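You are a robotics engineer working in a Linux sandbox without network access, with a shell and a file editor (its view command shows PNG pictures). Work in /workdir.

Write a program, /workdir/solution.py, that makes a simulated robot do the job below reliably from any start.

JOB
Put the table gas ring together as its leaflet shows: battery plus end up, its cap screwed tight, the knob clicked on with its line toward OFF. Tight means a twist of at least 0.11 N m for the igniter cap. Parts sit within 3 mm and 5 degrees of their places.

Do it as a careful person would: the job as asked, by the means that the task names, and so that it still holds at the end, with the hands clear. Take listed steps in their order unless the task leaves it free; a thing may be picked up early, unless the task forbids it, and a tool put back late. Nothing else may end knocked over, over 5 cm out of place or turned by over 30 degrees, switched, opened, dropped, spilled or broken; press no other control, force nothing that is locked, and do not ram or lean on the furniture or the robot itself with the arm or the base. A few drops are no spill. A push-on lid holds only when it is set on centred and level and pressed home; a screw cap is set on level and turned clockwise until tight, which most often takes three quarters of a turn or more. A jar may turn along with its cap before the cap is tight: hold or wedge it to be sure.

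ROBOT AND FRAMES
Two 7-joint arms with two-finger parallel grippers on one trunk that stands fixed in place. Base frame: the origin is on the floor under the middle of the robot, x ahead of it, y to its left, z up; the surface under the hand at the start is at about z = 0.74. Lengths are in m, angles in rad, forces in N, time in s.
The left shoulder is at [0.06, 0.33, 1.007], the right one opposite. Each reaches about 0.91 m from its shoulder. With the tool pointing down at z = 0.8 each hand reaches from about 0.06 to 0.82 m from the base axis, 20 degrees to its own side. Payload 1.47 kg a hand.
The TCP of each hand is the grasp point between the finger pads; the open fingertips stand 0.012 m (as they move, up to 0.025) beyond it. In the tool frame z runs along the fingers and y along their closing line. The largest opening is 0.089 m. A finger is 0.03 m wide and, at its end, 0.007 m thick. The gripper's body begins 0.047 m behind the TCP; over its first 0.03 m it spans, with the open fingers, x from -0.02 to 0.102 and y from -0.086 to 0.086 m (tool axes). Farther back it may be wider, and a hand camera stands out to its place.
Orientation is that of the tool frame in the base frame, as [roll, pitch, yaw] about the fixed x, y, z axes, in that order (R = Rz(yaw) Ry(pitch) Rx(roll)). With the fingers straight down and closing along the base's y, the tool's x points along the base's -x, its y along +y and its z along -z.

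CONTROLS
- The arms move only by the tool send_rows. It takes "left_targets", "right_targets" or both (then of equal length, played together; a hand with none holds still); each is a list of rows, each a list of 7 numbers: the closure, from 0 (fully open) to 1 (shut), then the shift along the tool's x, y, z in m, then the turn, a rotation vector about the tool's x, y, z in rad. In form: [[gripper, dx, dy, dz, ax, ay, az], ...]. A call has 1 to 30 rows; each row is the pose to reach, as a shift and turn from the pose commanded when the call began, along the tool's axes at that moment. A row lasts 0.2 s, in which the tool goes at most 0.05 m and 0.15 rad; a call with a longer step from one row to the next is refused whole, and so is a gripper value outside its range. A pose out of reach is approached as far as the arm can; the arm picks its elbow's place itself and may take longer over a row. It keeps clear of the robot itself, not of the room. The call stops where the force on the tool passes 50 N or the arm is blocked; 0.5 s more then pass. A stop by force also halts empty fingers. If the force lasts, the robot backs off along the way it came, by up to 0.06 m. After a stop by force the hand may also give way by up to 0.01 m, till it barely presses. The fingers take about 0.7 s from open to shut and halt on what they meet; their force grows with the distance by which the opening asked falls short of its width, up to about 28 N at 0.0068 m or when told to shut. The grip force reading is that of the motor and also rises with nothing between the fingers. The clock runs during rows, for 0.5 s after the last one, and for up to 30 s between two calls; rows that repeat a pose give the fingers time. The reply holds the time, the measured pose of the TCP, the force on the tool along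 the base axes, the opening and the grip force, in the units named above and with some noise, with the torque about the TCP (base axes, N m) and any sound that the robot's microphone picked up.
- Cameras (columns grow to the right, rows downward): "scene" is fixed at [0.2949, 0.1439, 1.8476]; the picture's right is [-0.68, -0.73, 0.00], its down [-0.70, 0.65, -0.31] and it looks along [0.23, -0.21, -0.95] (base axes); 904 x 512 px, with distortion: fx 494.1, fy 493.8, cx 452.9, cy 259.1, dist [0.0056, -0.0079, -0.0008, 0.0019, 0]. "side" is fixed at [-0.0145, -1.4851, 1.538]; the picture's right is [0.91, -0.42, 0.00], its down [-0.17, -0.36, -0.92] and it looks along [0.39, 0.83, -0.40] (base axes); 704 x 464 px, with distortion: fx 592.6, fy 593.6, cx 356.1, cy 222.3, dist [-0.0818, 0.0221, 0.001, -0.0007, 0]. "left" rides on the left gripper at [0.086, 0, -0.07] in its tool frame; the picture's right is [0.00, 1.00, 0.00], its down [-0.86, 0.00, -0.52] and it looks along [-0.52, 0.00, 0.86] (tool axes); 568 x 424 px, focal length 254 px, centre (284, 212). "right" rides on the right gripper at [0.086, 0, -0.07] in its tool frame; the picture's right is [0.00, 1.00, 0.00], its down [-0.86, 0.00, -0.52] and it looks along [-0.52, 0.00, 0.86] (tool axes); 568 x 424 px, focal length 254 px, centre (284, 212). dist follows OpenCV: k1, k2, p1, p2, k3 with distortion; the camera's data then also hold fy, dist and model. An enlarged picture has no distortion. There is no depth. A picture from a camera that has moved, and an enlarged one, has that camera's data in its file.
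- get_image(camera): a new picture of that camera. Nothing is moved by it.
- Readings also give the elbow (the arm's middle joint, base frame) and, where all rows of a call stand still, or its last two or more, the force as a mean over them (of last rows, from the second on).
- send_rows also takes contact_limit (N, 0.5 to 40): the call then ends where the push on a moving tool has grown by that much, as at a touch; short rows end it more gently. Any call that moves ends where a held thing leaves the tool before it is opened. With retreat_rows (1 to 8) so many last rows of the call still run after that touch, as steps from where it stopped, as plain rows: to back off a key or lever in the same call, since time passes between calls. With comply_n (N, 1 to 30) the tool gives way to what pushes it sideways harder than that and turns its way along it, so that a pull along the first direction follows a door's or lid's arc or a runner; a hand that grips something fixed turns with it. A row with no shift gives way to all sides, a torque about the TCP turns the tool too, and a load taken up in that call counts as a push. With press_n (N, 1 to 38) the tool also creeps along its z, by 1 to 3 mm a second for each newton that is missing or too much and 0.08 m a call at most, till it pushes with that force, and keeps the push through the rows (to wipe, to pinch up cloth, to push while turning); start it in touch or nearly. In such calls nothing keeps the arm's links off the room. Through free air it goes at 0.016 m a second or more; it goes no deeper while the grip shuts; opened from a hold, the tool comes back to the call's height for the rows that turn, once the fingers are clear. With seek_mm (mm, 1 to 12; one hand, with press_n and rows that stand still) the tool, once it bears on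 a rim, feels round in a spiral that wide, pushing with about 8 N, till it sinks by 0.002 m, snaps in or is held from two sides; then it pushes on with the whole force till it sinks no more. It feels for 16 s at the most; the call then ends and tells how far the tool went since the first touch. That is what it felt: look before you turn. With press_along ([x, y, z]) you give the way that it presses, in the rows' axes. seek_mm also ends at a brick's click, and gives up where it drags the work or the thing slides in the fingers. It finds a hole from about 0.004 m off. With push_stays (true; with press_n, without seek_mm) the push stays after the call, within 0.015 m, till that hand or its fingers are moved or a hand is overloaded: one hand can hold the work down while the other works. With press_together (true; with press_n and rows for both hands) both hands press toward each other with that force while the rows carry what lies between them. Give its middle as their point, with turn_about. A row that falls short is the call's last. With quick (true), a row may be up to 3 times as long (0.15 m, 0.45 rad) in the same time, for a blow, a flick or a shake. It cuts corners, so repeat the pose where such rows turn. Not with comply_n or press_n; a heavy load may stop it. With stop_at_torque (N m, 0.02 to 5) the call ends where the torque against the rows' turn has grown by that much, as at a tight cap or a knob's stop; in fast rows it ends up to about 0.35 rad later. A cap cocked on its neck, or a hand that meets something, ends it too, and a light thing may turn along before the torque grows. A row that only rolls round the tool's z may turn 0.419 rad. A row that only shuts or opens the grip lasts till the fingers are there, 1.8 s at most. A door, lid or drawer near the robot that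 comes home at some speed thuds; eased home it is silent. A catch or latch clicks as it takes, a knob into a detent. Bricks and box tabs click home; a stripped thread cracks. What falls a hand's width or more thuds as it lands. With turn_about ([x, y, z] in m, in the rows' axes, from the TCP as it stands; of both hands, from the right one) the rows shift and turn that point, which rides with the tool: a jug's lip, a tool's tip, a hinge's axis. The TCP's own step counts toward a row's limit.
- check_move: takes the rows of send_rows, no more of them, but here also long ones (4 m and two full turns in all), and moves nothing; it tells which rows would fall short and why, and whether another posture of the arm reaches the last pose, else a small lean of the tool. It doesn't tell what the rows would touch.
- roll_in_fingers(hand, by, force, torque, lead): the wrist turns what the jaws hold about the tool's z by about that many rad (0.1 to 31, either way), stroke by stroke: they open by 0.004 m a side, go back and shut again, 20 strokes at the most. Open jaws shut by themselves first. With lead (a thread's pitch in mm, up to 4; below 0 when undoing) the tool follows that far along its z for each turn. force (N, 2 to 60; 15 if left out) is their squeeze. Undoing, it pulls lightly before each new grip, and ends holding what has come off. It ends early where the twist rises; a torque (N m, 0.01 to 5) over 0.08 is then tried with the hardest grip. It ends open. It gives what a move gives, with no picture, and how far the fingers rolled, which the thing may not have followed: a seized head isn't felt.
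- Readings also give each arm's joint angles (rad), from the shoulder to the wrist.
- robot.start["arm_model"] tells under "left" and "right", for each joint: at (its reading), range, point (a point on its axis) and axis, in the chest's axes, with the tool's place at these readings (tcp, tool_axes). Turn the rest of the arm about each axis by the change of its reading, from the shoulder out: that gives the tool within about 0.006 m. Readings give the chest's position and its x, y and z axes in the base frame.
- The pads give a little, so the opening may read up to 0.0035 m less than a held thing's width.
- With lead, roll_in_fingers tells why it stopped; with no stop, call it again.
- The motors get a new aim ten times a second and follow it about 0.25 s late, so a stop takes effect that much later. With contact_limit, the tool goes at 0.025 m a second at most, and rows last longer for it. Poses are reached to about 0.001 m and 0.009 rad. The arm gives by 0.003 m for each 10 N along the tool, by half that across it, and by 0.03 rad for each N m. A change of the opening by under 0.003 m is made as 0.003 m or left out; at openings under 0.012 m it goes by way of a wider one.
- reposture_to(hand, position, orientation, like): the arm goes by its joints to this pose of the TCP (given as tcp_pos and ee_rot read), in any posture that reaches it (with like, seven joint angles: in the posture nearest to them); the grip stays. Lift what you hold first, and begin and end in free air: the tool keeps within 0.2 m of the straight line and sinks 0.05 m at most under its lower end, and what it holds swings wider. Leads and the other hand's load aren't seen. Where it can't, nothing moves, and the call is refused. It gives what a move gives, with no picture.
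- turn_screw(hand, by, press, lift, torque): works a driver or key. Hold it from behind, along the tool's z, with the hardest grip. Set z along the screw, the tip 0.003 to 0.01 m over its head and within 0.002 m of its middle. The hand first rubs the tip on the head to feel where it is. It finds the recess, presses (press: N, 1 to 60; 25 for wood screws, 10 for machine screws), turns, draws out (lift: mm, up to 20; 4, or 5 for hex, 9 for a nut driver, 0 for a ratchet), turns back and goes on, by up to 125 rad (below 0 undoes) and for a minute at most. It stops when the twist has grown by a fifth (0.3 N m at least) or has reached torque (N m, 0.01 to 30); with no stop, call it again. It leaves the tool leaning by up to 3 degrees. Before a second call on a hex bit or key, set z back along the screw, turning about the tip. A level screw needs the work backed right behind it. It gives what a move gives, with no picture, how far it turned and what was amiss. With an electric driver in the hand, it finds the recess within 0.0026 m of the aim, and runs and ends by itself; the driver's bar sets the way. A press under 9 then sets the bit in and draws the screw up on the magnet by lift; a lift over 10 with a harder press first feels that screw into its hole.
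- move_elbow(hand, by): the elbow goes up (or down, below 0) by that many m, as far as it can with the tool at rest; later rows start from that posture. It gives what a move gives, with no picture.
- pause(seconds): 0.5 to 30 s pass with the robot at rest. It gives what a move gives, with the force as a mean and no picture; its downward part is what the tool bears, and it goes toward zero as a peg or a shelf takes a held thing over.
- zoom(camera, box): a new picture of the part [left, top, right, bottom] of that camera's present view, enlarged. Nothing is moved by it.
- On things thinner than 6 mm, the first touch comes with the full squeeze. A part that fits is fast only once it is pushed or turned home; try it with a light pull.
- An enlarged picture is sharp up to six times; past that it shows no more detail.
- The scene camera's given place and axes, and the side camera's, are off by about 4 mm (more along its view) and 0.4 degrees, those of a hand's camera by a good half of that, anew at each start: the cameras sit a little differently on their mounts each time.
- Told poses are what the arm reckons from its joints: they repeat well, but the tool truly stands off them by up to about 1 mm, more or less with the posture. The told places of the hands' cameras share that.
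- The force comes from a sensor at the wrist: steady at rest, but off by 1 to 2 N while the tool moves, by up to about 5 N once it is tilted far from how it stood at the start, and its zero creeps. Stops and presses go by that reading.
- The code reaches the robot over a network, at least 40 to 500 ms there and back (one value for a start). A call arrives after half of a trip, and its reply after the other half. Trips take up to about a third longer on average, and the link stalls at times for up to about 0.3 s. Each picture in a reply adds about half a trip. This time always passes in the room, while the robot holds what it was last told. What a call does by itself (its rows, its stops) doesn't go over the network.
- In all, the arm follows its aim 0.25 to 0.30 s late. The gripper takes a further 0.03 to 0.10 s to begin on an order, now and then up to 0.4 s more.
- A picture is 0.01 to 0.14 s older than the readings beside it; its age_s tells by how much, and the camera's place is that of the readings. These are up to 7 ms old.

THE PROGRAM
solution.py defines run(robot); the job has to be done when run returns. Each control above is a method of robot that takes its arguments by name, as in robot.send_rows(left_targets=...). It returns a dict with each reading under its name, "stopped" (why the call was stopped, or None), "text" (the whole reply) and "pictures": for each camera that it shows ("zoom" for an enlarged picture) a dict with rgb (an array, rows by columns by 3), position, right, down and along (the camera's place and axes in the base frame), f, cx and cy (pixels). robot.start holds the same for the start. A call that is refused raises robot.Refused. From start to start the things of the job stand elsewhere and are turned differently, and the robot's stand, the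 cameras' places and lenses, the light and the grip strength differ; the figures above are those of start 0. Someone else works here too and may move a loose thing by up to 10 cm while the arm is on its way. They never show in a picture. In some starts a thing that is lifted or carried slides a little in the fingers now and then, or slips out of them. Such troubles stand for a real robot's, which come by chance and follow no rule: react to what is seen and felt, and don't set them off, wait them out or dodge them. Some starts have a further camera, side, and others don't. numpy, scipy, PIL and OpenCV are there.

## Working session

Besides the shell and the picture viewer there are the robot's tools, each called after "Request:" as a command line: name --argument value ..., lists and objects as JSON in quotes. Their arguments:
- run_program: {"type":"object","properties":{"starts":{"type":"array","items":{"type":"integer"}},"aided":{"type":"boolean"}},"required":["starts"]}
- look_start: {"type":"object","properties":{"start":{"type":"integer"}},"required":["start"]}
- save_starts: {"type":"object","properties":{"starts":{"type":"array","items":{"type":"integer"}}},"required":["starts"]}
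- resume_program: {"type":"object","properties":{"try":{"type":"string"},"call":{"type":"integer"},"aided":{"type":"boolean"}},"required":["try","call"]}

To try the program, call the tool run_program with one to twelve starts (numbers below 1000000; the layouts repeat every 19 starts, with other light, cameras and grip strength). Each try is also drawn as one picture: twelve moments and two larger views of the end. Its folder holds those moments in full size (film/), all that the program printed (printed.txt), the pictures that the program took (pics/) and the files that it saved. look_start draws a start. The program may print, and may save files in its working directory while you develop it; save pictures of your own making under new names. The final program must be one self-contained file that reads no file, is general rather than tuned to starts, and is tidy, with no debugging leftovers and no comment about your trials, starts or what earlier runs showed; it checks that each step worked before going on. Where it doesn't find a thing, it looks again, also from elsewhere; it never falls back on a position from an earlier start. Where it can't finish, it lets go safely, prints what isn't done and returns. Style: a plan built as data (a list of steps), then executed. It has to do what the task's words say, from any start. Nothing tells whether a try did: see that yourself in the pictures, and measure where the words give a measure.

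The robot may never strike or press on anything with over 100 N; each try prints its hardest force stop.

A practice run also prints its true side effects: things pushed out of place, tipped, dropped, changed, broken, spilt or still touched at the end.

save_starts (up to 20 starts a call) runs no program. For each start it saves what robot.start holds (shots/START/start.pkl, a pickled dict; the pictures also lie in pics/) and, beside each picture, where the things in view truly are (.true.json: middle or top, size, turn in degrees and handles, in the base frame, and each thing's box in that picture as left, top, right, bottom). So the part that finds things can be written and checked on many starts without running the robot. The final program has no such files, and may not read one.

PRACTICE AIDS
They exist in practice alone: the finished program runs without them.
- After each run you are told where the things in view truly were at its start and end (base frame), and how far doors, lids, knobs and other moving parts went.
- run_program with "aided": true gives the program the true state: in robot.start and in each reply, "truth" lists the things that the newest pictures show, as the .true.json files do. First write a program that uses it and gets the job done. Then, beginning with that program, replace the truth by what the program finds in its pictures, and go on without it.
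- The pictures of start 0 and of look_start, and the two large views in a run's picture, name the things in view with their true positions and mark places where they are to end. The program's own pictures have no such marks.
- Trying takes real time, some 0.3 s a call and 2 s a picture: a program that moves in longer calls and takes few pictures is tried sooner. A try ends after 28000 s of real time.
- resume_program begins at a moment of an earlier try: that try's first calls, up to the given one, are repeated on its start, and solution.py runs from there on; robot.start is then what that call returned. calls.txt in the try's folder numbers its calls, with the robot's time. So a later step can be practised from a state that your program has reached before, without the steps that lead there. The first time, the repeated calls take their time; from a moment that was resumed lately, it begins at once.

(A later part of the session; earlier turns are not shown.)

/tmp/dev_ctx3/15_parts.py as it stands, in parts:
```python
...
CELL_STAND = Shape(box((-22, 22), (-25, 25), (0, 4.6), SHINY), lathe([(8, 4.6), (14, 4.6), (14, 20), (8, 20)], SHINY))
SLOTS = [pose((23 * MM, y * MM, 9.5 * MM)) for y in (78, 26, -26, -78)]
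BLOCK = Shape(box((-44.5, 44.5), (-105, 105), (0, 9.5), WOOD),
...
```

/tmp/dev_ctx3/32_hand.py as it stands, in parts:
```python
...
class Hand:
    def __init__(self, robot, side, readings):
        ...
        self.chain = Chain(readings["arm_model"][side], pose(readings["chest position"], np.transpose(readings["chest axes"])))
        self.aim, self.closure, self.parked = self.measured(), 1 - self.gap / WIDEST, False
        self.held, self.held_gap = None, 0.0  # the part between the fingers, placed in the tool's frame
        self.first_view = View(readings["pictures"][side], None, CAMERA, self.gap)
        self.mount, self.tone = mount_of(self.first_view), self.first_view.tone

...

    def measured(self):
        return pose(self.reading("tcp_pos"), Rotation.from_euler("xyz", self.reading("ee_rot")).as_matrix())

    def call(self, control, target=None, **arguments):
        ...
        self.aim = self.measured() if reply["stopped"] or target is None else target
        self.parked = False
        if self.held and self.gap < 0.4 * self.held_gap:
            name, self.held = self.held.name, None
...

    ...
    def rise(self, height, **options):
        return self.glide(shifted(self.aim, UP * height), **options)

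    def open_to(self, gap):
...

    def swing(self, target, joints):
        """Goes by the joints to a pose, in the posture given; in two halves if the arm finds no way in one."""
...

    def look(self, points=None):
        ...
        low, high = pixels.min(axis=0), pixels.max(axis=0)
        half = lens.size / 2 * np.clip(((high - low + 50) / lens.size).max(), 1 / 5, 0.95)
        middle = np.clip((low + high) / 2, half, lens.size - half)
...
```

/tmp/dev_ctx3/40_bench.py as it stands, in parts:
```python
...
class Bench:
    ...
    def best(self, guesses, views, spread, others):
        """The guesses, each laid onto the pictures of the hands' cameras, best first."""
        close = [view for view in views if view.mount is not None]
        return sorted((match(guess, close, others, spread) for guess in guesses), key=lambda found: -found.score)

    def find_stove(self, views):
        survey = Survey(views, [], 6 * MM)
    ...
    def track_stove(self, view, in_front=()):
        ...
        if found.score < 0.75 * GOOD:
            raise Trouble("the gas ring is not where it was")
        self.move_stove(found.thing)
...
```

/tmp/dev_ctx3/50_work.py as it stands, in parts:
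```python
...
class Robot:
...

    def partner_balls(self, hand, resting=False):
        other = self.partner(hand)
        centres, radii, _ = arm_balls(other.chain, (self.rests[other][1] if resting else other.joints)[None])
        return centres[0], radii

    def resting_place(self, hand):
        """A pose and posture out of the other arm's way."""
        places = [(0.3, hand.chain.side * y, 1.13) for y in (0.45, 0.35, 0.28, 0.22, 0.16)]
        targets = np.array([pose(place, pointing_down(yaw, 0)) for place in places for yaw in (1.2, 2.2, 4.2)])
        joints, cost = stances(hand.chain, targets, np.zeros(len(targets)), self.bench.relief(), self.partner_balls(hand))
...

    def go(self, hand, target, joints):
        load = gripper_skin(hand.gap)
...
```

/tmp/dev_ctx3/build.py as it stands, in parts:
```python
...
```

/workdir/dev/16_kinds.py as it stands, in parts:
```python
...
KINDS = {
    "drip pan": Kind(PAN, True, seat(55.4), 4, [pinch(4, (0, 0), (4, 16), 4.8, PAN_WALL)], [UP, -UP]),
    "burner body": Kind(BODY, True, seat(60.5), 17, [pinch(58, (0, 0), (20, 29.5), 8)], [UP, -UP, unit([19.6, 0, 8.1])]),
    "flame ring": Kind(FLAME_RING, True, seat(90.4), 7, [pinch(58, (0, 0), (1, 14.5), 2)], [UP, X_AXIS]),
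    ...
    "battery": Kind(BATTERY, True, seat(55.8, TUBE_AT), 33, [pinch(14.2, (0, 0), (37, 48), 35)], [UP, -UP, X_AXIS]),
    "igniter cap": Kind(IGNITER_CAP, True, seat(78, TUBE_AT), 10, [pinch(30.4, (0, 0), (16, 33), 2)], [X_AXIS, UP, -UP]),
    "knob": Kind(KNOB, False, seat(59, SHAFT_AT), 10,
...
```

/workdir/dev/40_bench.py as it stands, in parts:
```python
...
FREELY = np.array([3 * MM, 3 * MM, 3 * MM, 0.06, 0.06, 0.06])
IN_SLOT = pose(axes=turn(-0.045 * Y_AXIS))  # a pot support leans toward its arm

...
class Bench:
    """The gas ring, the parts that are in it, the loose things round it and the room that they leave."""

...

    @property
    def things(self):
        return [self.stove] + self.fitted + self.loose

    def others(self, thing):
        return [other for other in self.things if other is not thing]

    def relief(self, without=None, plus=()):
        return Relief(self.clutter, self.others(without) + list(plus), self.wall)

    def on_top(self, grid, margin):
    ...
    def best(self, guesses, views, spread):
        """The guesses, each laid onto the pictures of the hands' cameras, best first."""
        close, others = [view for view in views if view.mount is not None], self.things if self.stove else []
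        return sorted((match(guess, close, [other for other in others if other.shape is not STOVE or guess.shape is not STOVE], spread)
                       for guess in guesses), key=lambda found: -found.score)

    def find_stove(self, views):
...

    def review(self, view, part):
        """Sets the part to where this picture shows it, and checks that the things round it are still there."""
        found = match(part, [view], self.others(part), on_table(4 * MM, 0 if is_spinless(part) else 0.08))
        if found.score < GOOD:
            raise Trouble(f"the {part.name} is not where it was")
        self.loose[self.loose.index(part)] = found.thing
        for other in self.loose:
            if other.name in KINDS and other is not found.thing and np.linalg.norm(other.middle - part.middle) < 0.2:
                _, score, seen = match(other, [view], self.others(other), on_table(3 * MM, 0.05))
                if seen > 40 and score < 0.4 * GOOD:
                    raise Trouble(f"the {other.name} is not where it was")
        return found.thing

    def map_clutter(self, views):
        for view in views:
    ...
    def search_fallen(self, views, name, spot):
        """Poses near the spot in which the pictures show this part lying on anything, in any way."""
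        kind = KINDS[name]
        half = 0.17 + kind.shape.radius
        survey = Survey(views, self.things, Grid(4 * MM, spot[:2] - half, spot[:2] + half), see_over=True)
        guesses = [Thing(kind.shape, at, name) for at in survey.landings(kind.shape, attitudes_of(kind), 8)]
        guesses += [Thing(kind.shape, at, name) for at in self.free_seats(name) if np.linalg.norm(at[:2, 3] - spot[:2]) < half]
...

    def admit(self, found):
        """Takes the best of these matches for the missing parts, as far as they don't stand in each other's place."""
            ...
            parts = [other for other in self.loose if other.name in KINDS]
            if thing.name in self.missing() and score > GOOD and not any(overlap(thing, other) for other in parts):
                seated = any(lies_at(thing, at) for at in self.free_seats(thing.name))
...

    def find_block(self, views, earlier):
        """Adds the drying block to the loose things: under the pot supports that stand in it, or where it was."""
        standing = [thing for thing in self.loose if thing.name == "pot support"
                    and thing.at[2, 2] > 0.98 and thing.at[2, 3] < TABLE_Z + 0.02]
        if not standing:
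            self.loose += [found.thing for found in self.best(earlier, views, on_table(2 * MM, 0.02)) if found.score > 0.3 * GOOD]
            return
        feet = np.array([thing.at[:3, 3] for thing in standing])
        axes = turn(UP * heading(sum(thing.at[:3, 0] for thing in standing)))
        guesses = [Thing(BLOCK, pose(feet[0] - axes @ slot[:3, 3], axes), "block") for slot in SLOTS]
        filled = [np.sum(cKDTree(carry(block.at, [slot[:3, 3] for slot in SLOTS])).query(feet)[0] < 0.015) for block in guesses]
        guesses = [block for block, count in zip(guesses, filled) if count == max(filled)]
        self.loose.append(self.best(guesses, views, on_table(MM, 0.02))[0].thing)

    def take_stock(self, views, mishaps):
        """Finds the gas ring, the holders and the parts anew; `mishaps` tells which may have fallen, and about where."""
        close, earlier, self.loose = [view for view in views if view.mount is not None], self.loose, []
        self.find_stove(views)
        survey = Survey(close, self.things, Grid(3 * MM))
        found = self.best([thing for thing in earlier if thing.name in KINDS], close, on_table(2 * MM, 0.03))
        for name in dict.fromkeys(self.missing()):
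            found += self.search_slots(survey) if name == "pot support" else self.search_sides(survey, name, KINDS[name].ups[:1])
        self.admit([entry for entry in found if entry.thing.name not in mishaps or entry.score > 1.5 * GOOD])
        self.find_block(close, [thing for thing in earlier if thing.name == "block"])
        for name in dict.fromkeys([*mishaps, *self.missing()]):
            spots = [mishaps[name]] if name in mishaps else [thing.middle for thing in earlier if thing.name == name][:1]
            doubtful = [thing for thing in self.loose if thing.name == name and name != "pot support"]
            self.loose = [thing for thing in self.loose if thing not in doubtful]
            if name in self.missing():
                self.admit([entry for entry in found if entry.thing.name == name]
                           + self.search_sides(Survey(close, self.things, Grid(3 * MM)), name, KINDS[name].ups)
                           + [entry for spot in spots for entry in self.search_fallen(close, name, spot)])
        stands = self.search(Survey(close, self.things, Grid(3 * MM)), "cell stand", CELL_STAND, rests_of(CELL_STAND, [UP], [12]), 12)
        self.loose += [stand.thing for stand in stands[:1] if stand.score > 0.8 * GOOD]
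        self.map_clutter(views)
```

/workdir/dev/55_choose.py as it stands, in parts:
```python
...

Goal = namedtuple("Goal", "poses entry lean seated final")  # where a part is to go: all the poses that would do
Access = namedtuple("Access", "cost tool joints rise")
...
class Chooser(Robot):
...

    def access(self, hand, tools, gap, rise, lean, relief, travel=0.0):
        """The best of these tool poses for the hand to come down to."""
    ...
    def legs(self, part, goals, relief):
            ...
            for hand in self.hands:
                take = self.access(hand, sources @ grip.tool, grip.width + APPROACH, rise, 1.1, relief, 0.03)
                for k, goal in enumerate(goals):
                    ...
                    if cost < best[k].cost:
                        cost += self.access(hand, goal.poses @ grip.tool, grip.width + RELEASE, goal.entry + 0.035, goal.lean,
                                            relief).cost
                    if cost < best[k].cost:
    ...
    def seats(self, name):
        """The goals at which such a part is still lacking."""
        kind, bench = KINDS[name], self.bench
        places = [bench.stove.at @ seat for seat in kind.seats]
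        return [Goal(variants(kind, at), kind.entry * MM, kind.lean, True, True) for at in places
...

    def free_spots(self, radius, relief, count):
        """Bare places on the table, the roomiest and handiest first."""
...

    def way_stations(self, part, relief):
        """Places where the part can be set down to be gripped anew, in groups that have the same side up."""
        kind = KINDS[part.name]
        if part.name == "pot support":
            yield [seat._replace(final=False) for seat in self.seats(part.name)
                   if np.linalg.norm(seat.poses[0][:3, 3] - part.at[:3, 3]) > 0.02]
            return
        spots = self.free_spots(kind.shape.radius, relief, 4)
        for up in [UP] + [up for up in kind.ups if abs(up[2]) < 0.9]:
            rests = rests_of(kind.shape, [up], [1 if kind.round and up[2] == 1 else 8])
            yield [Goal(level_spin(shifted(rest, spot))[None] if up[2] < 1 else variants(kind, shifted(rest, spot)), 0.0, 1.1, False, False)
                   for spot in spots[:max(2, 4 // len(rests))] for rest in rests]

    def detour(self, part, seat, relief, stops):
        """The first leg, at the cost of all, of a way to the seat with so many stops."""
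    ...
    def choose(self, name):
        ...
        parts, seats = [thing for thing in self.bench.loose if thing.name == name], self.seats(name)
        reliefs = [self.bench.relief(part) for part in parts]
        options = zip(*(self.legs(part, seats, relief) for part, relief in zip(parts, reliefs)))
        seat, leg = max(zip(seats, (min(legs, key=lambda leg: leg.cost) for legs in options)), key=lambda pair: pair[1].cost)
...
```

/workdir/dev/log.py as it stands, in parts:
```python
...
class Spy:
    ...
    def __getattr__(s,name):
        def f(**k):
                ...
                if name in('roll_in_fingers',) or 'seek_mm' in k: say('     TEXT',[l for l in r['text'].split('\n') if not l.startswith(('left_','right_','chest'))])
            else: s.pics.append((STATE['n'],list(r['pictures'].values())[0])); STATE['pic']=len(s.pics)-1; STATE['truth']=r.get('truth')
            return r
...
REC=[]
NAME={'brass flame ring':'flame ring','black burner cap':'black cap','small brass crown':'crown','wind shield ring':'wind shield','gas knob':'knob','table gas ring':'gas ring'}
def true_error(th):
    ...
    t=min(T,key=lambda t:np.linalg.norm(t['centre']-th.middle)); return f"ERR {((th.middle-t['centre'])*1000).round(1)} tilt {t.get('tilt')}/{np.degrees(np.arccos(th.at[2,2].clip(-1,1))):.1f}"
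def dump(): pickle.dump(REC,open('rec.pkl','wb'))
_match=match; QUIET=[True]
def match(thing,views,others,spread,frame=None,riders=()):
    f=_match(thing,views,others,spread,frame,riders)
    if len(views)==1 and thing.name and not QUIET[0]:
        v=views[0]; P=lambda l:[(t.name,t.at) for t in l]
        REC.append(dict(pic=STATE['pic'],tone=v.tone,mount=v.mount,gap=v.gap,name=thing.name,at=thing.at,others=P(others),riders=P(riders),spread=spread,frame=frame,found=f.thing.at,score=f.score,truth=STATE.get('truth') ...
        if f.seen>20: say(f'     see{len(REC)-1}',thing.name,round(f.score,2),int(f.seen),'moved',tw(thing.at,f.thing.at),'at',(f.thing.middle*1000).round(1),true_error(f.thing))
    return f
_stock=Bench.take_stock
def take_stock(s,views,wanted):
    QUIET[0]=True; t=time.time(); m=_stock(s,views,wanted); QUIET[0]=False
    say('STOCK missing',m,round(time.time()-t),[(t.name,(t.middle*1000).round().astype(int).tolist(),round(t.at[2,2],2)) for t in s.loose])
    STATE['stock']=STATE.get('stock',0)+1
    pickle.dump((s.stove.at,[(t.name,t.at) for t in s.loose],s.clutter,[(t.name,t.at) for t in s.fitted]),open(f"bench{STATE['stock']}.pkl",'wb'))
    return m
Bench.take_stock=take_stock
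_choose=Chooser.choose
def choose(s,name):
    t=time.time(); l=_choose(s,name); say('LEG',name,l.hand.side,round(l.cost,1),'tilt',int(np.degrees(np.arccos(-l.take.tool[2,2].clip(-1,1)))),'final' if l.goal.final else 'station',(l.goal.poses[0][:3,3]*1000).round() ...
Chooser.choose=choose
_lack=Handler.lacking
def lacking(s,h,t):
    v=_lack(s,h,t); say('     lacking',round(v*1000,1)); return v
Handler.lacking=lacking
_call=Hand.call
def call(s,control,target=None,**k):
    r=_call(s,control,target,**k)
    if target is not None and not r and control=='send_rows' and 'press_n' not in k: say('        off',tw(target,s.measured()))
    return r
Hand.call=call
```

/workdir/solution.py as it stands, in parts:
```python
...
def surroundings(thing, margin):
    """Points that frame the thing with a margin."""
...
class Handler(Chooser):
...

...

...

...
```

```bash
cd /workdir; python3 - <<'E'
exec(open('dev/ed.py').read())
f='dev/40_bench.py'
between(f,"    def review(","    def map_clutter",'''    def review(self, view, part):
        """Sets the part to where this picture shows it, and checks that the things round it are still there."""
        found = match(part, [view], self.others(part), on_table(4 * MM, 0 if is_spinless(part) else 0.08))
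        if found.score < 0.8 * GOOD:
            raise Trouble(f"the {part.name} is not where it was")
        part.at = found.thing.at
        for other in self.loose:
            if other.name in KINDS and other is not part and np.linalg.norm(other.middle - part.middle) < 0.2:
                _, score, seen = match(other, [view], self.others(other), on_table(3 * MM, 0.05))
                if seen > 40 and score < 0.4 * GOOD:
                    raise Trouble(f"the {other.name} is not where it was")

''')
sub(f,'''        close, others = [view for view in views if view.mount is not None], self.things if self.stove else []
        return sorted((match(guess, close, [other for other in others if other.shape is not STOVE or guess.shape is not STOVE], spread)
                       for guess in guesses), key=lambda found: -found.score)
''','''        close = [view for view in views if view.mount is not None]
        return sorted((match(guess, close, [] if guess.shape is STOVE else self.things, spread) for guess in guesses),
                      key=lambda found: -found.score)
''',"def admit(self, found):","def admit(self, found, least=GOOD):","and score > GOOD and not","and score > least and not")
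between(f,"    def find_block(",None,'''    def find_block(self, views, earlier):
        """Finds the drying block under the pot supports that stand in it, and more of them; or else where it was."""
        standing = [thing for thing in self.loose if thing.name == "pot support"
                    and thing.at[2, 2] > 0.98 and thing.at[2, 3] < TABLE_Z + 0.02]
        if not standing:
            self.loose += [found.thing for found in self.best(earlier, views, on_table(2 * MM, 0.02)) if found.score > 0.3 * GOOD]
            return
        feet = np.array([thing.at[:3, 3] for thing in standing])
        axes = turn(UP * heading(sum(thing.at[:3, 0] for thing in standing)))
        guesses = [Thing(BLOCK, pose(feet[0] - axes @ slot[:3, 3], axes), "block") for slot in SLOTS]
        empty = [cKDTree(feet).query(carry(block.at, SLOTS[:, :3, 3]))[0] > 0.015 for block in guesses]
        block = self.best([block for block, gaps in zip(guesses, empty) if gaps.sum() == min(map(sum, empty))], views,
                          on_table(MM, 0.02))[0].thing
        self.loose.append(block)
        guesses = [Thing(SUPPORT, block.at @ slot @ IN_SLOT, "pot support") for slot in SLOTS
                   if np.linalg.norm(feet - carry(block.at, slot[:3, 3]), axis=1).min() > 0.015]
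        self.admit(self.best(guesses, views, on_table(2 * MM, 0.03)), 0.8 * GOOD)

    def take_stock(self, views, fallen=None, spot=None):
        """Finds the gas ring, the holders and the parts anew; the part named may have fallen near the spot."""
        close, earlier, self.loose = [view for view in views if view.mount is not None], self.loose, []
        self.find_stove(views)
        survey = Survey(close, self.things, Grid(3 * MM))
        found = self.best([thing for thing in earlier if thing.name in KINDS], close, on_table(2 * MM, 0.03))
        for name in dict.fromkeys(self.missing()):
            found += self.search_slots(survey) if name == "pot support" else self.search_sides(survey, name, KINDS[name].ups[:1])
        self.admit([entry for entry in found if entry.thing.name != fallen or fallen == "pot support"])
        self.find_block(close, [thing for thing in earlier if thing.name == "block"])
        for name in sorted(set(self.missing()), key=lambda name: name != fallen):
            guesses = [entry for entry in found if entry.thing.name == name]
            guesses += self.search_sides(Survey(close, self.things, Grid(3 * MM)), name, KINDS[name].ups)
            for place in [spot] * (name == fallen) + [thing.middle for thing in earlier if thing.name == name][:1] + [self.stove.middle]:
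                if name in self.missing():
                    self.admit(guesses + self.search_fallen(close, name, place))
        stands = self.search(Survey(close, self.things, Grid(3 * MM)), "cell stand", CELL_STAND, rests_of(CELL_STAND, [UP], [12]), 12)
        self.loose += [stand.thing for stand in stands[:1] if stand.score > 0.8 * GOOD]
        self.map_clutter(views)
''')
sub('dev/15_parts.py',"SLOTS = [pose((23 * MM, y * MM, 9.5 * MM)) for y in (78, 26, -26, -78)]","SLOTS = np.array([pose((23 * MM, y * MM, 9.5 * MM)) for y in (78, 26, -26, -78)])")

f='dev/32_hand.py'
sub(f,'''        self.aim, self.closure, self.parked = self.measured(), 1 - self.gap / WIDEST, False
        self.held, self.held_gap = None, 0.0  # the part between the fingers, placed in the tool's frame
''','''        self.aim, self.closure = self.measured(), 1 - self.gap / WIDEST
        self.post = None  # "rest" or "watch" while the hand stands at such a place
        self.held, self.held_gap = None, 0.0  # the part between the fingers, placed in the tool's frame
''','''        self.parked = False
        if self.held and self.gap < 0.4 * self.held_gap:''','''        self.post = None
        if self.held and (self.gap < 0.4 * self.held_gap or "left the tool" in (reply["stopped"] or "")):''',
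'''        return self.glide(shifted(self.aim, UP * height), **options)
''','''        stopped = self.glide(shifted(self.aim, UP * height), **options)
        if np.linalg.norm(self.measured()[:3, 3] - self.aim[:3, 3]) > 2 * MM:
            self.aim = self.measured()
        return stopped
''','''    def measured(self):''','''    @property
    def gripper(self):
        return Thing(gripper(round(self.gap, 3)), self.measured())

    @property
    def load(self):
        """The held part, in the base frame."""
        return self.held.moved(self.measured() @ self.held.at)

    def measured(self):''',"(high - low + 50)","(high - low + 36)")
between('dev/50_work.py',"    def partner_balls(","    def resting_place",'''    def partner_balls(self, hand, resting=False):
        """Balls that cover the other arm, with room for it to go down with what it holds."""
        other = self.partner(hand)
        centres, radii, _ = arm_balls(other.chain, (self.rests[other][1] if resting else other.joints)[None])
        if other.held and not resting:
            return np.vstack([centres[0], centres[0] - 0.05 * UP]), np.tile(radii, 2)
        return centres[0], radii

''')
between('dev/50_work.py',"    def go(self",None,'''    def way(self, hand, target, joints):
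        load, other = gripper_skin(hand.gap), self.partner(hand)
        if hand.held:
            load = np.vstack([load, carry(hand.held.at, skin(hand.held.shape, 8 * MM))])
        relief = self.bench.relief(plus=[other.load] if other.held else [])
        return route(hand.chain, hand.joints, target, joints, load, relief, self.partner_balls(hand))

    def follow(self, hand, way):
        if way is None:
            raise Trouble(f"the {hand.side} hand has no free way")
        for at, posture in way:
            stopped = hand.swing(at, posture)
            if stopped:
                raise Trouble(f"the {hand.side} hand was stopped: {stopped}")

    def go(self, hand, target, joints):
        self.follow(hand, self.way(hand, target, joints))

    def park(self, hand):
        if hand.post != "rest":
            self.go(hand, *self.rests[hand])
            hand.post = "rest"

    def turn_camera(self, hand, point, distances, dislike):
        """Takes the hand to where its camera sees the point, if it can; `dislike` rates the lines of sight."""
        relief, (centres, radii) = self.bench.relief(), self.partner_balls(hand)
        sight = CAMERA[:3, :3] @ unit([0, -0.18, 1])
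        targets = np.array([pose(point - axes @ (sight * distance + CAMERA[:3, 3]), axes) for distance in distances
                            for axes in (pointing_down(yaw, pitch) for yaw in np.arange(0, 6.2, 0.35)
                                         for pitch in (-0.25, 0, 0.3, 0.55, 0.8))])
        lines = point + (carry_all(targets, CAMERA[None, :3, 3]) - point) * np.linspace(0.2, 1, 40)[:, None]
        passing = np.linalg.norm(lines[:, 6:, None] - centres[:len(Chain.BALLS) + 2], axis=3) - radii[:len(Chain.BALLS) + 2]
        in_sight = (relief.headroom(lines, Relief.TIGHT) > 0) & (passing.min(axis=(1, 2)) > 0)
        targets = targets[in_sight & (relief.headroom(carry_all(targets, gripper_skin(hand.gap)), Relief.WIDE) > 0.03)]
        if len(targets):
            joints, cost = stances(hand.chain, targets, np.zeros(len(targets)), relief, (centres, radii))
            cost = cost + dislike(targets[:, :3, :3] @ sight) + 0.25 * abs(joints - hand.joints).max(axis=1)
            for best in np.argsort(cost)[:min(4, np.sum(cost < np.inf))]:
                way = self.way(hand, targets[best], joints[best])
                if way:
                    self.follow(hand, way)
                    return True
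        return False

    def look_round(self, point, radius, phase=0.0):
        """Pictures of a place from four sides."""
        hand, views = self.hands[int(point[1] < 0)], []
        self.park(self.partner(hand))
        for side in phase + np.radians([45, 135, 225, 315]):
            wanted = turn(UP * side) @ unit([1, 0, -1.2])
            if self.turn_camera(hand, point, (0.3, 0.38), lambda rays: 4 * np.linalg.norm(rays - wanted, axis=1)):
                views.append(hand.look(point + radius * np.vstack([np.eye(3), -np.eye(3)])))
        return views

    def survey(self, attempt, fallen=None, spot=None):
        """Looks over the whole table, from other places at each attempt, and round the spot where a part may have fallen."""
        bench, views = self.bench, []
        side_step = (0, 0.04, -0.04)[attempt % 3]
        rounds = [[(0.17, 0.16), (0.42, 0.18), (0.42, 0.45), (0.17, 0.42)], [(0.17, 0.68), (0.45, 0.7), (0.42, 0.92), (0.17, 0.92)]]
        for hand, spots in zip(self.hands, rounds):
            self.park(self.partner(hand))
            for ahead, aside in spots:
                point = np.array([bench.front + ahead + side_step, bench.wall - aside - side_step, TABLE_Z])
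                if self.turn_camera(hand, point, (0.4,), lambda rays: 3 * (1 + rays[:, 2])):
                    hand.open_to(WIDEST)
                    views.append(hand.look())
        if fallen:
            views += self.look_round(np.r_[spot[:2], TABLE_Z + 0.06], 0.15, 0.6 * attempt)
        views.append(View(self.robot.get_image(camera="scene")["pictures"]["scene"], self.scene_tone))
        bench.take_stock(views, fallen, spot)
''')
f='dev/55_choose.py'
sub(f,'"poses entry lean seated final")','"poses entry seated final")',"def access(self, hand, tools, gap, rise, lean, relief, travel=0.0):","def access(self, hand, tools, gap, rise, relief, travel=0.0, lean=1.1):",
"rise, 1.1, relief, 0.03)","rise, relief, 0.03)",'''goal.entry + 0.035, goal.lean,
                                            relief).cost''','''goal.entry + 0.035, relief).cost''')
between(f,"        kind, bench = KINDS[name], self.bench\n        places","    def free_spots",'''        kind = KINDS[name]
        return [Goal(variants(kind, at), kind.entry * MM, True, True) for at in self.bench.free_seats(name)]

''')
between(f,"    def way_stations(","    def detour",'''    def way_stations(self, part, relief):
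        """Places where the part can be set down to be gripped anew, in groups that have the same side up."""
        kind, ups = KINDS[part.name], [UP]
        if part.name == "pot support":
            yield [seat._replace(final=False) for seat in self.seats(part.name)
                   if np.linalg.norm(seat.poses[0][:3, 3] - part.at[:3, 3]) > 0.02]
            ups = []
        spots = self.free_spots(kind.shape.radius, relief, 4)
        for up in ups + [up for up in kind.ups if abs(up[2]) < 0.9]:
            rests = rests_of(kind.shape, [up], [1 if kind.round and up[2] == 1 else 8])
            yield [Goal(variants(kind, shifted(rest, spot))[:None if up[2] == 1 else 1], 0.0, False, False)
                   for spot in spots[:max(2, 4 // len(rests))] for rest in rests]

''')
sub(f,'''        reliefs = [self.bench.relief(part) for part in parts]
''','''        if not parts:
            raise Trouble(f"the {name} is not in sight")
        reliefs = [self.bench.relief(part) for part in parts]
''')
E
cat > dev/60_handle.py <<'E'


# ---------------------------------------------------------------- taking parts up and setting them down

TOUCH = 5.0  # N
# How far a held part may sit from where it was last seen: as it was gripped, and after it has slid.
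AS_GRIPPED = np.array([0.6 * MM, 0.4 * MM, 0.6 * MM, 0.008, 0.01, 0.006])
SLID = np.array([5 * MM, 0.5 * MM, 7 * MM, 0.02, 0.15, 0.015])


def surroundings(thing, margin):
    """Points that frame the thing with a margin."""
    return np.vstack([carry(thing.at, thing.shape.points), thing.middle + np.vstack([np.eye(3), -np.eye(3)]) * margin])


class Handler(Chooser):
    """Takes parts up and sets them down, looking before each move and checking after it."""

    def __init__(self, robot):
        super().__init__(robot)
        self.worker = None  # the hand that last went for a part

    def reach_for(self, hand, part, grip, take):
        """Brings the open fingers down round the part, aiming by a picture from above it."""
        self.park(self.partner(hand))
        self.worker = hand
        self.go(hand, shifted(take.tool, UP * take.rise), take.joints)
        hand.open_to(grip.width + APPROACH)
        on_part = inverse(part.at) @ take.tool
        self.bench.review(hand.look(), part)
        tool = part.at @ on_part
        hand.glide(shifted(tool, UP * take.rise))
        if hand.glide(tool, contact_limit=TOUCH) and hand.aim[2, 3] > tool[2, 3] + 1.5 * MM:
            raise Trouble(f"the fingers met something on their way to the {part.name}")

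    def shut_on(self, hand, part, grip):
        hand.open_to(0)
        if not max(grip.width - 5 * MM, 0.5 * MM) < hand.gap < grip.width + 3 * MM:
            raise Trouble(f"the fingers missed the {part.name}")

    def pick(self, hand, part, grip, take):
        """Grips the part and draws it up, along its own axis if it stands in something."""
        self.reach_for(hand, part, grip, take)
        self.shut_on(hand, part, grip)
        self.bench.loose.remove(part)
        hand.held, hand.held_gap = part.moved(inverse(hand.aim) @ part.at), hand.gap
        axis = part.at[:3, 2] if part.at[2, 2] > 0.99 else UP
        if hand.glide(shifted(hand.aim, axis * 0.025), pace=0.008) or hand.rise(take.rise - 0.025):
            raise Trouble(f"the {part.name} is caught")

    def bring(self, hand, goal):
        """Carries the held part to above its goal; tells the pose that it is to have there."""
        over = self.access(hand, goal.poses @ inverse(hand.held.at), hand.held_gap + RELEASE, goal.entry + 0.035,
                           self.bench.relief(), 0.15, 1.25)
        if over.cost == np.inf:
            raise Trouble(f"the {hand.held.name} can't be set down as it is held")
        self.go(hand, shifted(over.tool, UP * over.rise), over.joints)
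        return over.tool @ hand.held.at

    def post_watcher(self, hand, target):
        """Has the other hand look at the seat from the side."""
        point = target[:3, 3] + UP * (KINDS[hand.held.name].entry + 8) * MM
        own_sight = unit(point - carry(hand.aim, CAMERA[:3, 3]))

        def dislike(rays):
            if hand.held.name == "pot support":
                return 6 * (1 - abs(rays @ target[:3, 1]))
            return 2 * abs(rays @ own_sight) + 1.5 * ramp(abs(rays @ hand.aim[:3, 1]), 0.35, 0.8) - 2 * rays[:, 2]

        watcher = self.partner(hand)
        if self.turn_camera(watcher, point, (0.28, 0.35, 0.44), dislike):
            watcher.post = "watch"

    def observe(self, hand, part):
        """Pictures of the part by the hand and by its watcher, each placed by the gas ring in it."""
        views, watcher = [hand.look(surroundings(part, 0.1))], self.partner(hand)
        if not self.bench.register(views[0], [part]):
            raise Trouble("the gas ring is not where it was")
        if watcher.post == "watch":
            view = watcher.look(surroundings(part.moved(shifted(part.at, -0.02 * UP)), 0.09))
            if self.bench.register(view, [part, hand.gripper]):
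                views.append(view)
        return views

    def measure_held(self, hand, target):
        """Measures how the part sits between the fingers; tells where its seat is as the arm reckons."""
        views = self.observe(hand, hand.load)
        tool = views[0].tool
        found = near_or_far(hand.held.moved(tool @ hand.held.at), views, self.bench.things + [hand.gripper], AS_GRIPPED, SLID, tool)
        if found.score < 0.6 * GOOD:
            raise Trouble(f"the {hand.held.name} sits askew in the fingers")
        hand.held = found.thing.moved(inverse(tool) @ found.thing.at)
        return pose(carry(hand.measured() @ inverse(tool), target[:3, 3]), target[:3, :3])

    def line_up(self, hand, target, height):
        """Steers the held part to this height over its seat; tells where that is as the arm reckons."""
        for _ in range(4):
            seat = self.measure_held(hand, target)
            wanted = shifted(seat, UP * height)
            if np.linalg.norm(twist_between(hand.aim @ hand.held.at, wanted) * (1, 1, 0.5, 0.05, 0.05, 0.05)) < 1.5 * MM:
                break
            if hand.glide(wanted @ inverse(hand.held.at), pace=0.008, contact_limit=TOUCH):
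                raise Trouble(f"the {hand.held.name} met something over its seat")
        return seat

    def lower(self, hand, target, force=TOUCH):
        """Lets the held part down until it bears on something; tells how far it still is above the target."""
        hand.glide(shifted(target, UP * -force * 0.5 * MM) @ inverse(hand.held.at), pace=0.003, contact_limit=force)
        return hand.load.at[2, 3] - target[2, 3]

    def feel_in(self, hand):
        """Searches for the opening by touch, and pushes the part in."""
        hand.glide(hand.aim, rest=2, press_n=8, seek_mm=3, press_along=(-hand.aim[2, :3]).tolist())
        hand.aim = hand.measured()

    def set_in(self, hand, goal):
        """Puts the held part into its seat, without letting go; tells its pose there."""
        target = self.bring(hand, goal)
        self.post_watcher(hand, target)
        entered = max(2.5 * MM, goal.entry - 6 * MM)
        for attempt in range(4):
            seat = self.line_up(hand, target, goal.entry + 6 * MM)
            lacking = self.lower(hand, seat)
            if lacking > entered and attempt % 2:
                self.feel_in(hand)
            elif 3 * MM < lacking < entered:
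                self.lower(hand, seat, 12)
            seat = self.measure_held(hand, target)
            off = hand.load.at[:3, 3] - seat[:3, 3]
            if np.hypot(*off[:2]) < 2.8 * MM and off[2] < entered:
                return target
            hand.rise(goal.entry + 10 * MM - off[2], pace=0.005)
        raise Trouble(f"the {hand.held.name} doesn't go into its seat")

    def open_and_rise(self, hand):
        hand.open_to(hand.gap + RELEASE)
        hand.rise(0.05, pace=0.01)

    def let_go(self, hand, at):
        """Leaves the held part, which is then taken to lie loose at this pose."""
        part, hand.held = hand.held.moved(at), None
        self.bench.loose.append(part)
        self.open_and_rise(hand)
        return part

    def set_down(self, hand, goal):
        target = self.bring(hand, goal)
        self.lower(hand, target)
        self.let_go(hand, target)

    def confirm(self, hand, part):
        """Checks in pictures that a part lies at the pose that it is taken to have; tells where it lies."""
        bench = self.bench
        group = bench.loose if part in bench.loose else bench.fitted
        group.remove(part)
        views = self.observe(hand, part)
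        spread = FREELY * (1, 1, 1, 1, 1, not KINDS[part.name].round)
        found = near_or_far(part, views, bench.things + [hand.gripper], spread / 4, spread)
        if found.score < 0.75 * GOOD or not lies_at(found.thing, part.at):
            bench.loose.append(found.thing)
            raise Trouble(f"the {part.name} doesn't lie as it should")
        bench.fitted.append(found.thing)

    def put_aside(self, hand):
        """Sets the held part down on a bare place, the way up that it is."""
        shape = hand.held.shape
        rests = rests_of(shape, [hand.load.at[2, :3]], [24])
        spots = self.free_spots(shape.radius + 0.015, self.bench.relief(), 3) or self.free_spots(0, self.bench.relief(), 1)
        self.set_down(hand, Goal(np.array([shifted(rest, spot) for spot in spots for rest in rests]), 0.015, False, False))

    def take_hold(self, name):
        """Brings a hand's open fingers straight down round a part that is in its seat; tells the hand, part and grip."""
        kind, part = KINDS[name], next(thing for thing in self.bench.fitted if thing.name == name)
        part.at = self.bench.stove.at @ kind.seats[0]
        relief = self.bench.relief(part)
        options = [(self.access(hand, variants(kind, part.at) @ grip.tool, grip.width + APPROACH, 0.05, relief, 0.1), hand, grip)
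                   for grip in grips(kind, [UP], True) if grip.tool[2, 2] < -0.999 for hand in self.hands]
        take, hand, grip = min(options, key=lambda option: option[0].cost + option[2].cost + 0.5 * (option[1] is not self.worker))
        if take.cost == np.inf:
            raise Trouble(f"no hand gets at the {name}")
        self.reach_for(hand, part, grip, take)
        return hand, part, grip
E
cat > dev/70_plan.py <<'E'


# ---------------------------------------------------------------- the steps of the job

TIGHT = 0.18  # N m
THREAD_PITCH, THREAD_DEPTH = 1.6, 3.3 * MM  # mm a turn, and in all
LEAST_TURN = 4.5  # rad; a cap that sticks sooner is cocked


class Fitter(Handler):
    """Carries out the steps of the plan."""

    def __init__(self, robot):
        super().__init__(robot)
        self.turned, self.fast = 0.0, set()

    def fit(self, name):
        """Takes a part to its seat, setting it down on the way if it has to be gripped anew."""
        for _ in range(4):
            _, hand, part, grip, take, goal = self.choose(name)
            self.pick(hand, part, grip, take)
            if not goal.seated:
                self.set_down(hand, goal)
                continue
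            part = self.let_go(hand, self.set_in(hand, goal))
            if goal.final:
                self.fast.discard(name)
                return self.confirm(hand, part)
        raise Trouble(f"no grip on the {name} will do")

    def screw_tight(self, name):
        """Turns the cap clockwise until the twist is there; one that sticks too soon is turned back first."""
        hand, part, _ = self.take_hold(name)
        for _ in range(3):
            stopped = hand.roll(16, TIGHT, THREAD_PITCH)
            self.turned += abs(hand.readings["fingers rolled"])
            if stopped and "torque asked for" in stopped:
                if self.turned > LEAST_TURN:
                    self.fast.add(name)
                    break
                hand.roll(-self.turned - 1.5, 2 * TIGHT, -THREAD_PITCH)
                self.turned = 0.0
            elif stopped:
                break
        self.open_and_rise(hand)
        if name not in self.fast:
            raise Trouble(f"the {name} doesn't get tight")

    def click_on(self, name):
        """Presses the knob home, harder each time till it snaps; failing that, a light pull has to show it fast."""
        hand, part, grip = self.take_hold(name)
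        self.shut_on(hand, part, grip)
        for force in (20, 30, 40):
            hand.glide(shifted(hand.aim, -0.04 * UP), pace=0.002, contact_limit=force)
            if "snap" in hand.readings["text"]:
                self.fast.add(name)
                break
        else:
            height = hand.measured()[2, 3]
            hand.rise(6 * MM, pace=0.0005, contact_limit=3)
            if hand.measured()[2, 3] < height + 2.5 * MM:
                self.fast.add(name)
        self.open_and_rise(hand)
        if name not in self.fast:
            raise Trouble(f"the {name} doesn't click on")

    def inspect(self, name):
        """Looks at the gas ring from all sides for parts that have been pushed out of their seats."""
        bench = self.bench
        views = [view for view in self.look_round(bench.stove.middle + 0.05 * UP, 0.14) if bench.register(view)]
        for part in list(bench.fitted):
            if part.name in ("crown", "pot support"):
                found = near_or_far(part, views, bench.others(part), FREELY / 4, FREELY)
                if found.seen > 40 and (found.score < 0.5 * GOOD or not lies_at(found.thing, part.at)):
                    bench.fitted.remove(part)
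                    bench.loose.append(found.thing)
                    raise Trouble(f"the {part.name} has left its seat")
        self.fast.add(name)

    def is_done(self, step):
        if step.action is Fitter.fit:
            return sum(part.name == step.part for part in self.bench.fitted) >= step.count
        return step.part in self.fast

    def withdraw(self):
        """Gets the working hand empty and up; tells the place that it was over."""
        hand = self.worker
        if hand is None or hand.post:
            return None
        if hand.held:
            try:
                hand.rise(0.04, pace=0.008, contact_limit=2 * TOUCH)
                self.park(self.partner(hand))
                self.put_aside(hand)
            except Trouble as trouble:
                print(f"setting a part aside: {trouble}")
        if hand.held:
            hand.glide(shifted(hand.aim, (TABLE_Z - hand.aim[2, 3]) * UP), pace=0.005, contact_limit=TOUCH)
            self.let_go(hand, hand.load.at)
        elif hand.aim[2, 3] < TABLE_Z + 0.2:
            self.open_and_rise(hand)
        self.worker = None
        return hand.aim[:3, 3]

    def clear_off(self):
        for hand in sorted(self.hands, key=lambda hand: hand.post is None):
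            self.park(hand)


Step = namedtuple("Step", "action part count words")
PLAN = [
    Step(Fitter.fit, "drip pan", 1, "lay the drip pan round the jet"),
    Step(Fitter.fit, "burner body", 1, "set the burner body on the jet"),
    Step(Fitter.fit, "flame ring", 1, "set the flame ring on the burner body"),
    Step(Fitter.fit, "black cap", 1, "set the black cap on the flame ring"),
    Step(Fitter.fit, "crown", 1, "set the crown in the black cap"),
    Step(Fitter.fit, "wind shield", 1, "stand the wind shield in the drip pan"),
    *[Step(Fitter.fit, "pot support", count, f"stand pot support {count} in a socket, arm inward") for count in (1, 2, 3, 4)],
    Step(Fitter.fit, "battery", 1, "put the battery in, plus end up"),
    Step(Fitter.fit, "igniter cap", 1, "set the igniter cap on"),
    Step(Fitter.screw_tight, "igniter cap", 1, "screw the igniter cap tight"),
    Step(Fitter.fit, "knob", 1, "set the knob on its shaft, line toward OFF"),
    Step(Fitter.click_on, "knob", 1, "click the knob on"),
    Step(Fitter.inspect, "gas ring", 1, "look the gas ring over"),
]
TRIES_PER_STEP = 5


def execute(fitter, plan):
    """Works through the plan; after any trouble it empties the hands, looks at everything anew and goes on from there."""
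    troubles, step, spot = dict.fromkeys(plan, 0), None, None
    while max(troubles.values()) < TRIES_PER_STEP:
        try:
            place = fitter.withdraw()
            spot = spot if place is None else place
            fallen = step.part if step and step.action is Fitter.fit and spot is not None else None
            fitter.survey(sum(troubles.values()), fallen, spot)
            for step in plan:
                if not fitter.is_done(step):
                    step.action(fitter, step.part)
            return
        except Trouble as trouble:
            troubles[step or plan[0]] += 1
            print(f"{(step or plan[0]).words}: {trouble}")


def run(robot):
    try:
        fitter = Fitter(robot)
    except Trouble as trouble:
        print(f"not done: anything, as {trouble}")
        return
    execute(fitter, PLAN)
    for finish in (fitter.withdraw, fitter.clear_off):
        try:
            finish()
        except Trouble as trouble:
            print(f"clearing off: {trouble}")
    undone = [step.words for step in PLAN if not fitter.is_done(step)]
    print("not done: " + "; ".join(undone) if undone else "the gas ring is put together")
E
python3 - <<'E'
exec(open('/workdir/dev/ed.py').read())
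sub('/workdir/dev/32_hand.py',"    def swing(",'''    def roll(self, angle, torque, lead):
        """Turns what is between the fingers, stroke by stroke, until that twist is reached."""
        stopped = self.call("roll_in_fingers", hand=self.side, by=angle, force=20, torque=torque, lead=lead)
        self.closure = 1 - self.gap / WIDEST
        return stopped

    def swing(''')
f='/workdir/dev/log.py'
between(f,"def dump()",None,'''def dump(): pickle.dump(REC,open('rec.pkl','wb'))
_match=match; QUIET=[True]
_View=View.__init__
def vinit(s,picture,*a):
    _View(s,picture,*a); s.pic=STATE.get('pic'); s.args=a
View.__init__=vinit
PP=lambda l:[(t.name,t.at,None if t.name else [g for g in np.arange(0,90)/1000 if gripper(g) is t.shape] if False else t.shape.points[:,1].max()) for t in l]
def VV(views): return [dict(pic=v.pic,tone=v.tone,mount=v.mount,gap=v.gap,eye=v.eye.copy()) for v in views]
def match(thing,views,others,spread,frame=None,riders=()):
    f=_match(thing,views,others,spread,frame,riders)
    if thing.name and not QUIET[0]:
        REC.append(dict(views=VV(views),name=thing.name,at=thing.at,others=PP(others),riders=PP(riders),spread=spread,frame=frame,found=f.thing.at,score=f.score,truth=STATE.get('truth')))
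        if f.seen>20 or len(views)>1: say(f'     see{len(REC)-1}x{len(views)}',thing.name,round(f.score,2),int(f.seen),'moved',tw(thing.at,f.thing.at),true_error(f.thing) or (f.thing.middle*1000).round(1))
    return f
_stock=Bench.take_stock
def take_stock(s,views,fallen=None,spot=None):
    STATE['stock']=STATE.get('stock',0)+1
    pickle.dump(dict(views=VV(views),fallen=fallen,spot=spot,stove=s.stove.at,loose=PP(s.loose),fitted=PP(s.fitted),edges=(s.front,s.back,s.wall),truth=STATE.get('truth')),open(f"stock{STATE['stock']}.pkl",'wb'))
    QUIET[0]=True; t=time.time(); _stock(s,views,fallen,spot); QUIET[0]=False
    say('STOCK missing',s.missing(),round(time.time()-t),'s fitted',len(s.fitted),'; '.join(f"{t.name[:7]} {(t.middle*1000).round().astype(int).tolist()} {t.at[2,2]:.2f}" for t in s.loose))
    pickle.dump((s.stove.at,[(t.name,t.at) for t in s.loose],s.clutter,[(t.name,t.at) for t in s.fitted]),open(f"bench{STATE['stock']}.pkl",'wb'))
Bench.take_stock=take_stock
_choose=Chooser.choose
def choose(s,name):
    t=time.time(); l=_choose(s,name); say('LEG',name,l.hand.side,round(l.cost,1),'tilt',int(np.degrees(np.arccos(-l.take.tool[2,2].clip(-1,1)))),'w',l.grip.width,'final' if l.goal.final else 'station',(l.goal.poses[0][:3,3]*1000).round(),round(time.time()-t),'s'); return l
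Chooser.choose=choose
_lower=Handler.lower
def lower(s,*a):
    v=_lower(s,*a); say('     lacking',round(v*1000,1)); return v
Handler.lower=lower
_lies=lies_at
def lies_at(part,at):
    r=_lies(part,at)
    if not QUIET[0]: say('     LIES',part.name,r,tw(at,part.at))
    return r
_T=Trouble.__init__
def tinit(s,*a): Exception.__init__(s,*a); say('TROUBLE',*a)
Trouble.__init__=tinit
_run=run
def run(robot):
    pickle.dump(robot.start,open('start.pkl','wb'))
    try: _run(Spy(robot))
    finally: dump()
''')
sub(f,"s.pics.append((STATE['n'],list(r['pictures'].values())[0])); STATE['pic']=len(s.pics)-1;","s.pics.append(0); STATE['pic']=len(s.pics)-1;")
sub(f,"None if t.name else [g for g in np.arange(0,90)/1000 if gripper(g) is t.shape] if False else t.shape.points[:,1].max())","None if t.name else round(2*t.shape.points[0,1].__abs__(),3))")
E
python3 - <<'E'
exec(open('/workdir/dev/dv.py').read())
print(gripper(.03).points[:2])
E
python3 dev/build.py log
```

```text
[[-0.015  0.015 -0.015]
 [-0.015  0.022 -0.015]]
```

Request:
run_program --starts '[0,2]' --aided true

```text
start 0: the program ran to its end; ended at 944 s after 508 calls; force stops 0; side effects: none; picture: runs/016_start0/film.png
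truly, at the start (base frame, m): drip pan middle [0.674, 0.287, 0.748], turned -119.0 degrees; burner body middle [0.626, -0.274, 0.758], turned 4.0 degrees; brass flame ring middle [0.57, -0.183, 0.747], turned 82.0 degrees; black burner cap middle [0.502, -0.346, 0.747], turned -84.0 degrees; small brass crown middle [0.836, -0.347, 0.751], turned 23.0 degrees; wind shield ring middle [0.478, 0.303, 0.76], turned -15.0 degrees; pot support middle [0.725, -0.184, 0.789], turned -3.0 degrees; pot support middle [0.722, -0.236, 0.789], turned -3.0 degrees; pot support middle [0.72, -0.288, 0.789], turned -3.0 degrees; pot support middle [0.717, -0.34, 0.789], turned -3.0 degrees; battery middle [0.46, -0.25, 0.765], turned 121.0 degrees; igniter cap middle [0.524, 0.191, 0.755], turned -109.0 degrees; gas knob middle [0.444, -0.145, 0.754], turned -164.0 degrees; wooden cell stand middle [0.465, -0.04, 0.75], turned -90.0 degrees; pump head middle [0.486, -0.535, 0.751], turned -90.0 degrees; table gas ring middle [0.641, 0.01, 0.784], turned -90.0 degrees
truly, at the end (base frame, m): drip pan middle [0.63, 0.04, 0.804], turned -164.0 degrees; burner body middle [0.63, 0.04, 0.819], turned 9.0 degrees; brass flame ring middle [0.63, 0.04, 0.838], turned 72.0 degrees; black burner cap middle [0.63, 0.04, 0.847], turned -114.0 degrees; small brass crown middle [0.63, 0.04, 0.856], turned 101.0 degrees; wind shield ring middle [0.631, 0.039, 0.819], turned -89.0 degrees; pot support middle [0.681, 0.092, 0.835], turned 45.0 degrees; pot support middle [0.682, -0.011, 0.835], turned -45.0 degrees; pot support middle [0.579, 0.092, 0.835], turned 135.0 degrees; pot support middle [0.578, -0.011, 0.835], turned -135.0 degrees; battery middle [0.682, -0.094, 0.821], turned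 -166.0 degrees; igniter cap middle [0.682, -0.094, 0.834], turned 100.0 degrees; gas knob middle [0.578, -0.094, 0.812], turned -90.0 degrees; pump head middle [0.486, -0.535, 0.751], turned -90.0 degrees
set the flame ring on the burner body: the flame ring slipped out of the fingers
set the flame ring on the burner body: the flame ring can't be set down as it is held
the gas ring is put together

start 2: the program ran to its end; ended at 837 s after 449 calls; force stops 0; side effects: none; picture: runs/016_start2/film.png
truly, at the start (base frame, m): drip pan middle [0.629, 0.279, 0.748], turned 88.0 degrees; burner body middle [0.484, -0.362, 0.758], turned 94.0 degrees; brass flame ring middle [0.571, -0.356, 0.747], turned 176.0 degrees; black burner cap middle [0.393, -0.427, 0.747], turned -72.0 degrees; small brass crown middle [0.526, -0.2, 0.751], turned 106.0 degrees; wind shield ring middle [0.442, 0.304, 0.76], turned 51.0 degrees; pot support middle [0.661, -0.204, 0.789], turned 4.0 degrees; pot support middle [0.665, -0.256, 0.789], turned 4.0 degrees; pot support middle [0.668, -0.308, 0.789], turned 4.0 degrees; pot support middle [0.672, -0.36, 0.789], turned 4.0 degrees; battery middle [0.59, -0.248, 0.765], turned 55.0 degrees; igniter cap middle [0.454, -0.21, 0.755], turned 100.0 degrees; gas knob middle [0.476, -0.291, 0.754], turned 3.0 degrees; pump head middle [0.436, -0.535, 0.751], turned -90.0 degrees; wooden cell stand middle [0.415, -0.04, 0.75], turned -90.0 degrees; soap pump middle [0.655, -0.53, 0.824], turned -90.0 degrees
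truly, at the end (base frame, m): drip pan middle [0.579, 0.04, 0.804], turned 43.0 degrees; burner body middle [0.58, 0.04, 0.819], turned 168.0 degrees; brass flame ring middle [0.58, 0.041, 0.838], turned -136.0 degrees; black burner cap middle [0.58, 0.04, 0.847], turned 32.0 degrees; small brass crown middle [0.58, 0.04, 0.856], turned 136.0 degrees; wind shield ring middle [0.58, 0.04, 0.819], turned -10.0 degrees; pot support middle [0.631, 0.092, 0.835], turned 45.0 degrees; pot support middle [0.529, -0.011, 0.835], turned -135.0 degrees; pot support middle [0.529, 0.092, 0.835], turned 135.0 degrees; pot support middle [0.502, -0.408, 0.748], turned -30.0 degrees; battery middle [0.59, -0.248, 0.765], turned 55.0 degrees; igniter cap middle [0.454, -0.21, 0.755], turned 100.0 degrees; gas knob middle [0.476, -0.291, 0.754], turned 3.0 degrees; pump head middle [0.436, -0.535, 0.751], turned -90.0 degrees; pump head middle [0.436, -0.62, 0.751], turned -90.0 degrees
stand pot support 4 in a socket, arm inward: the left hand was stopped: stopped (left hand): the arm was blocked (forearm on something outside); the commanded pose is now the measured one
stand pot support 4 in a socket, arm inward: the left hand was stopped: stopped (left hand): the arm was blocked (forearm on something outside); the commanded pose is now the measured one
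stand pot support 4 in a socket, arm inward: no hand can take the pot support to its place
stand pot support 4 in a socket, arm inward: no hand can take the pot support to its place
stand pot support 4 in a socket, arm inward: no hand can take the pot support to its place
not done: stand pot support 4 in a socket, arm inward; put the battery in, plus end up; set the igniter cap on; screw the igniter cap tight; set the knob on its shaft, line toward OFF; click the knob on; look the gas ring over
```

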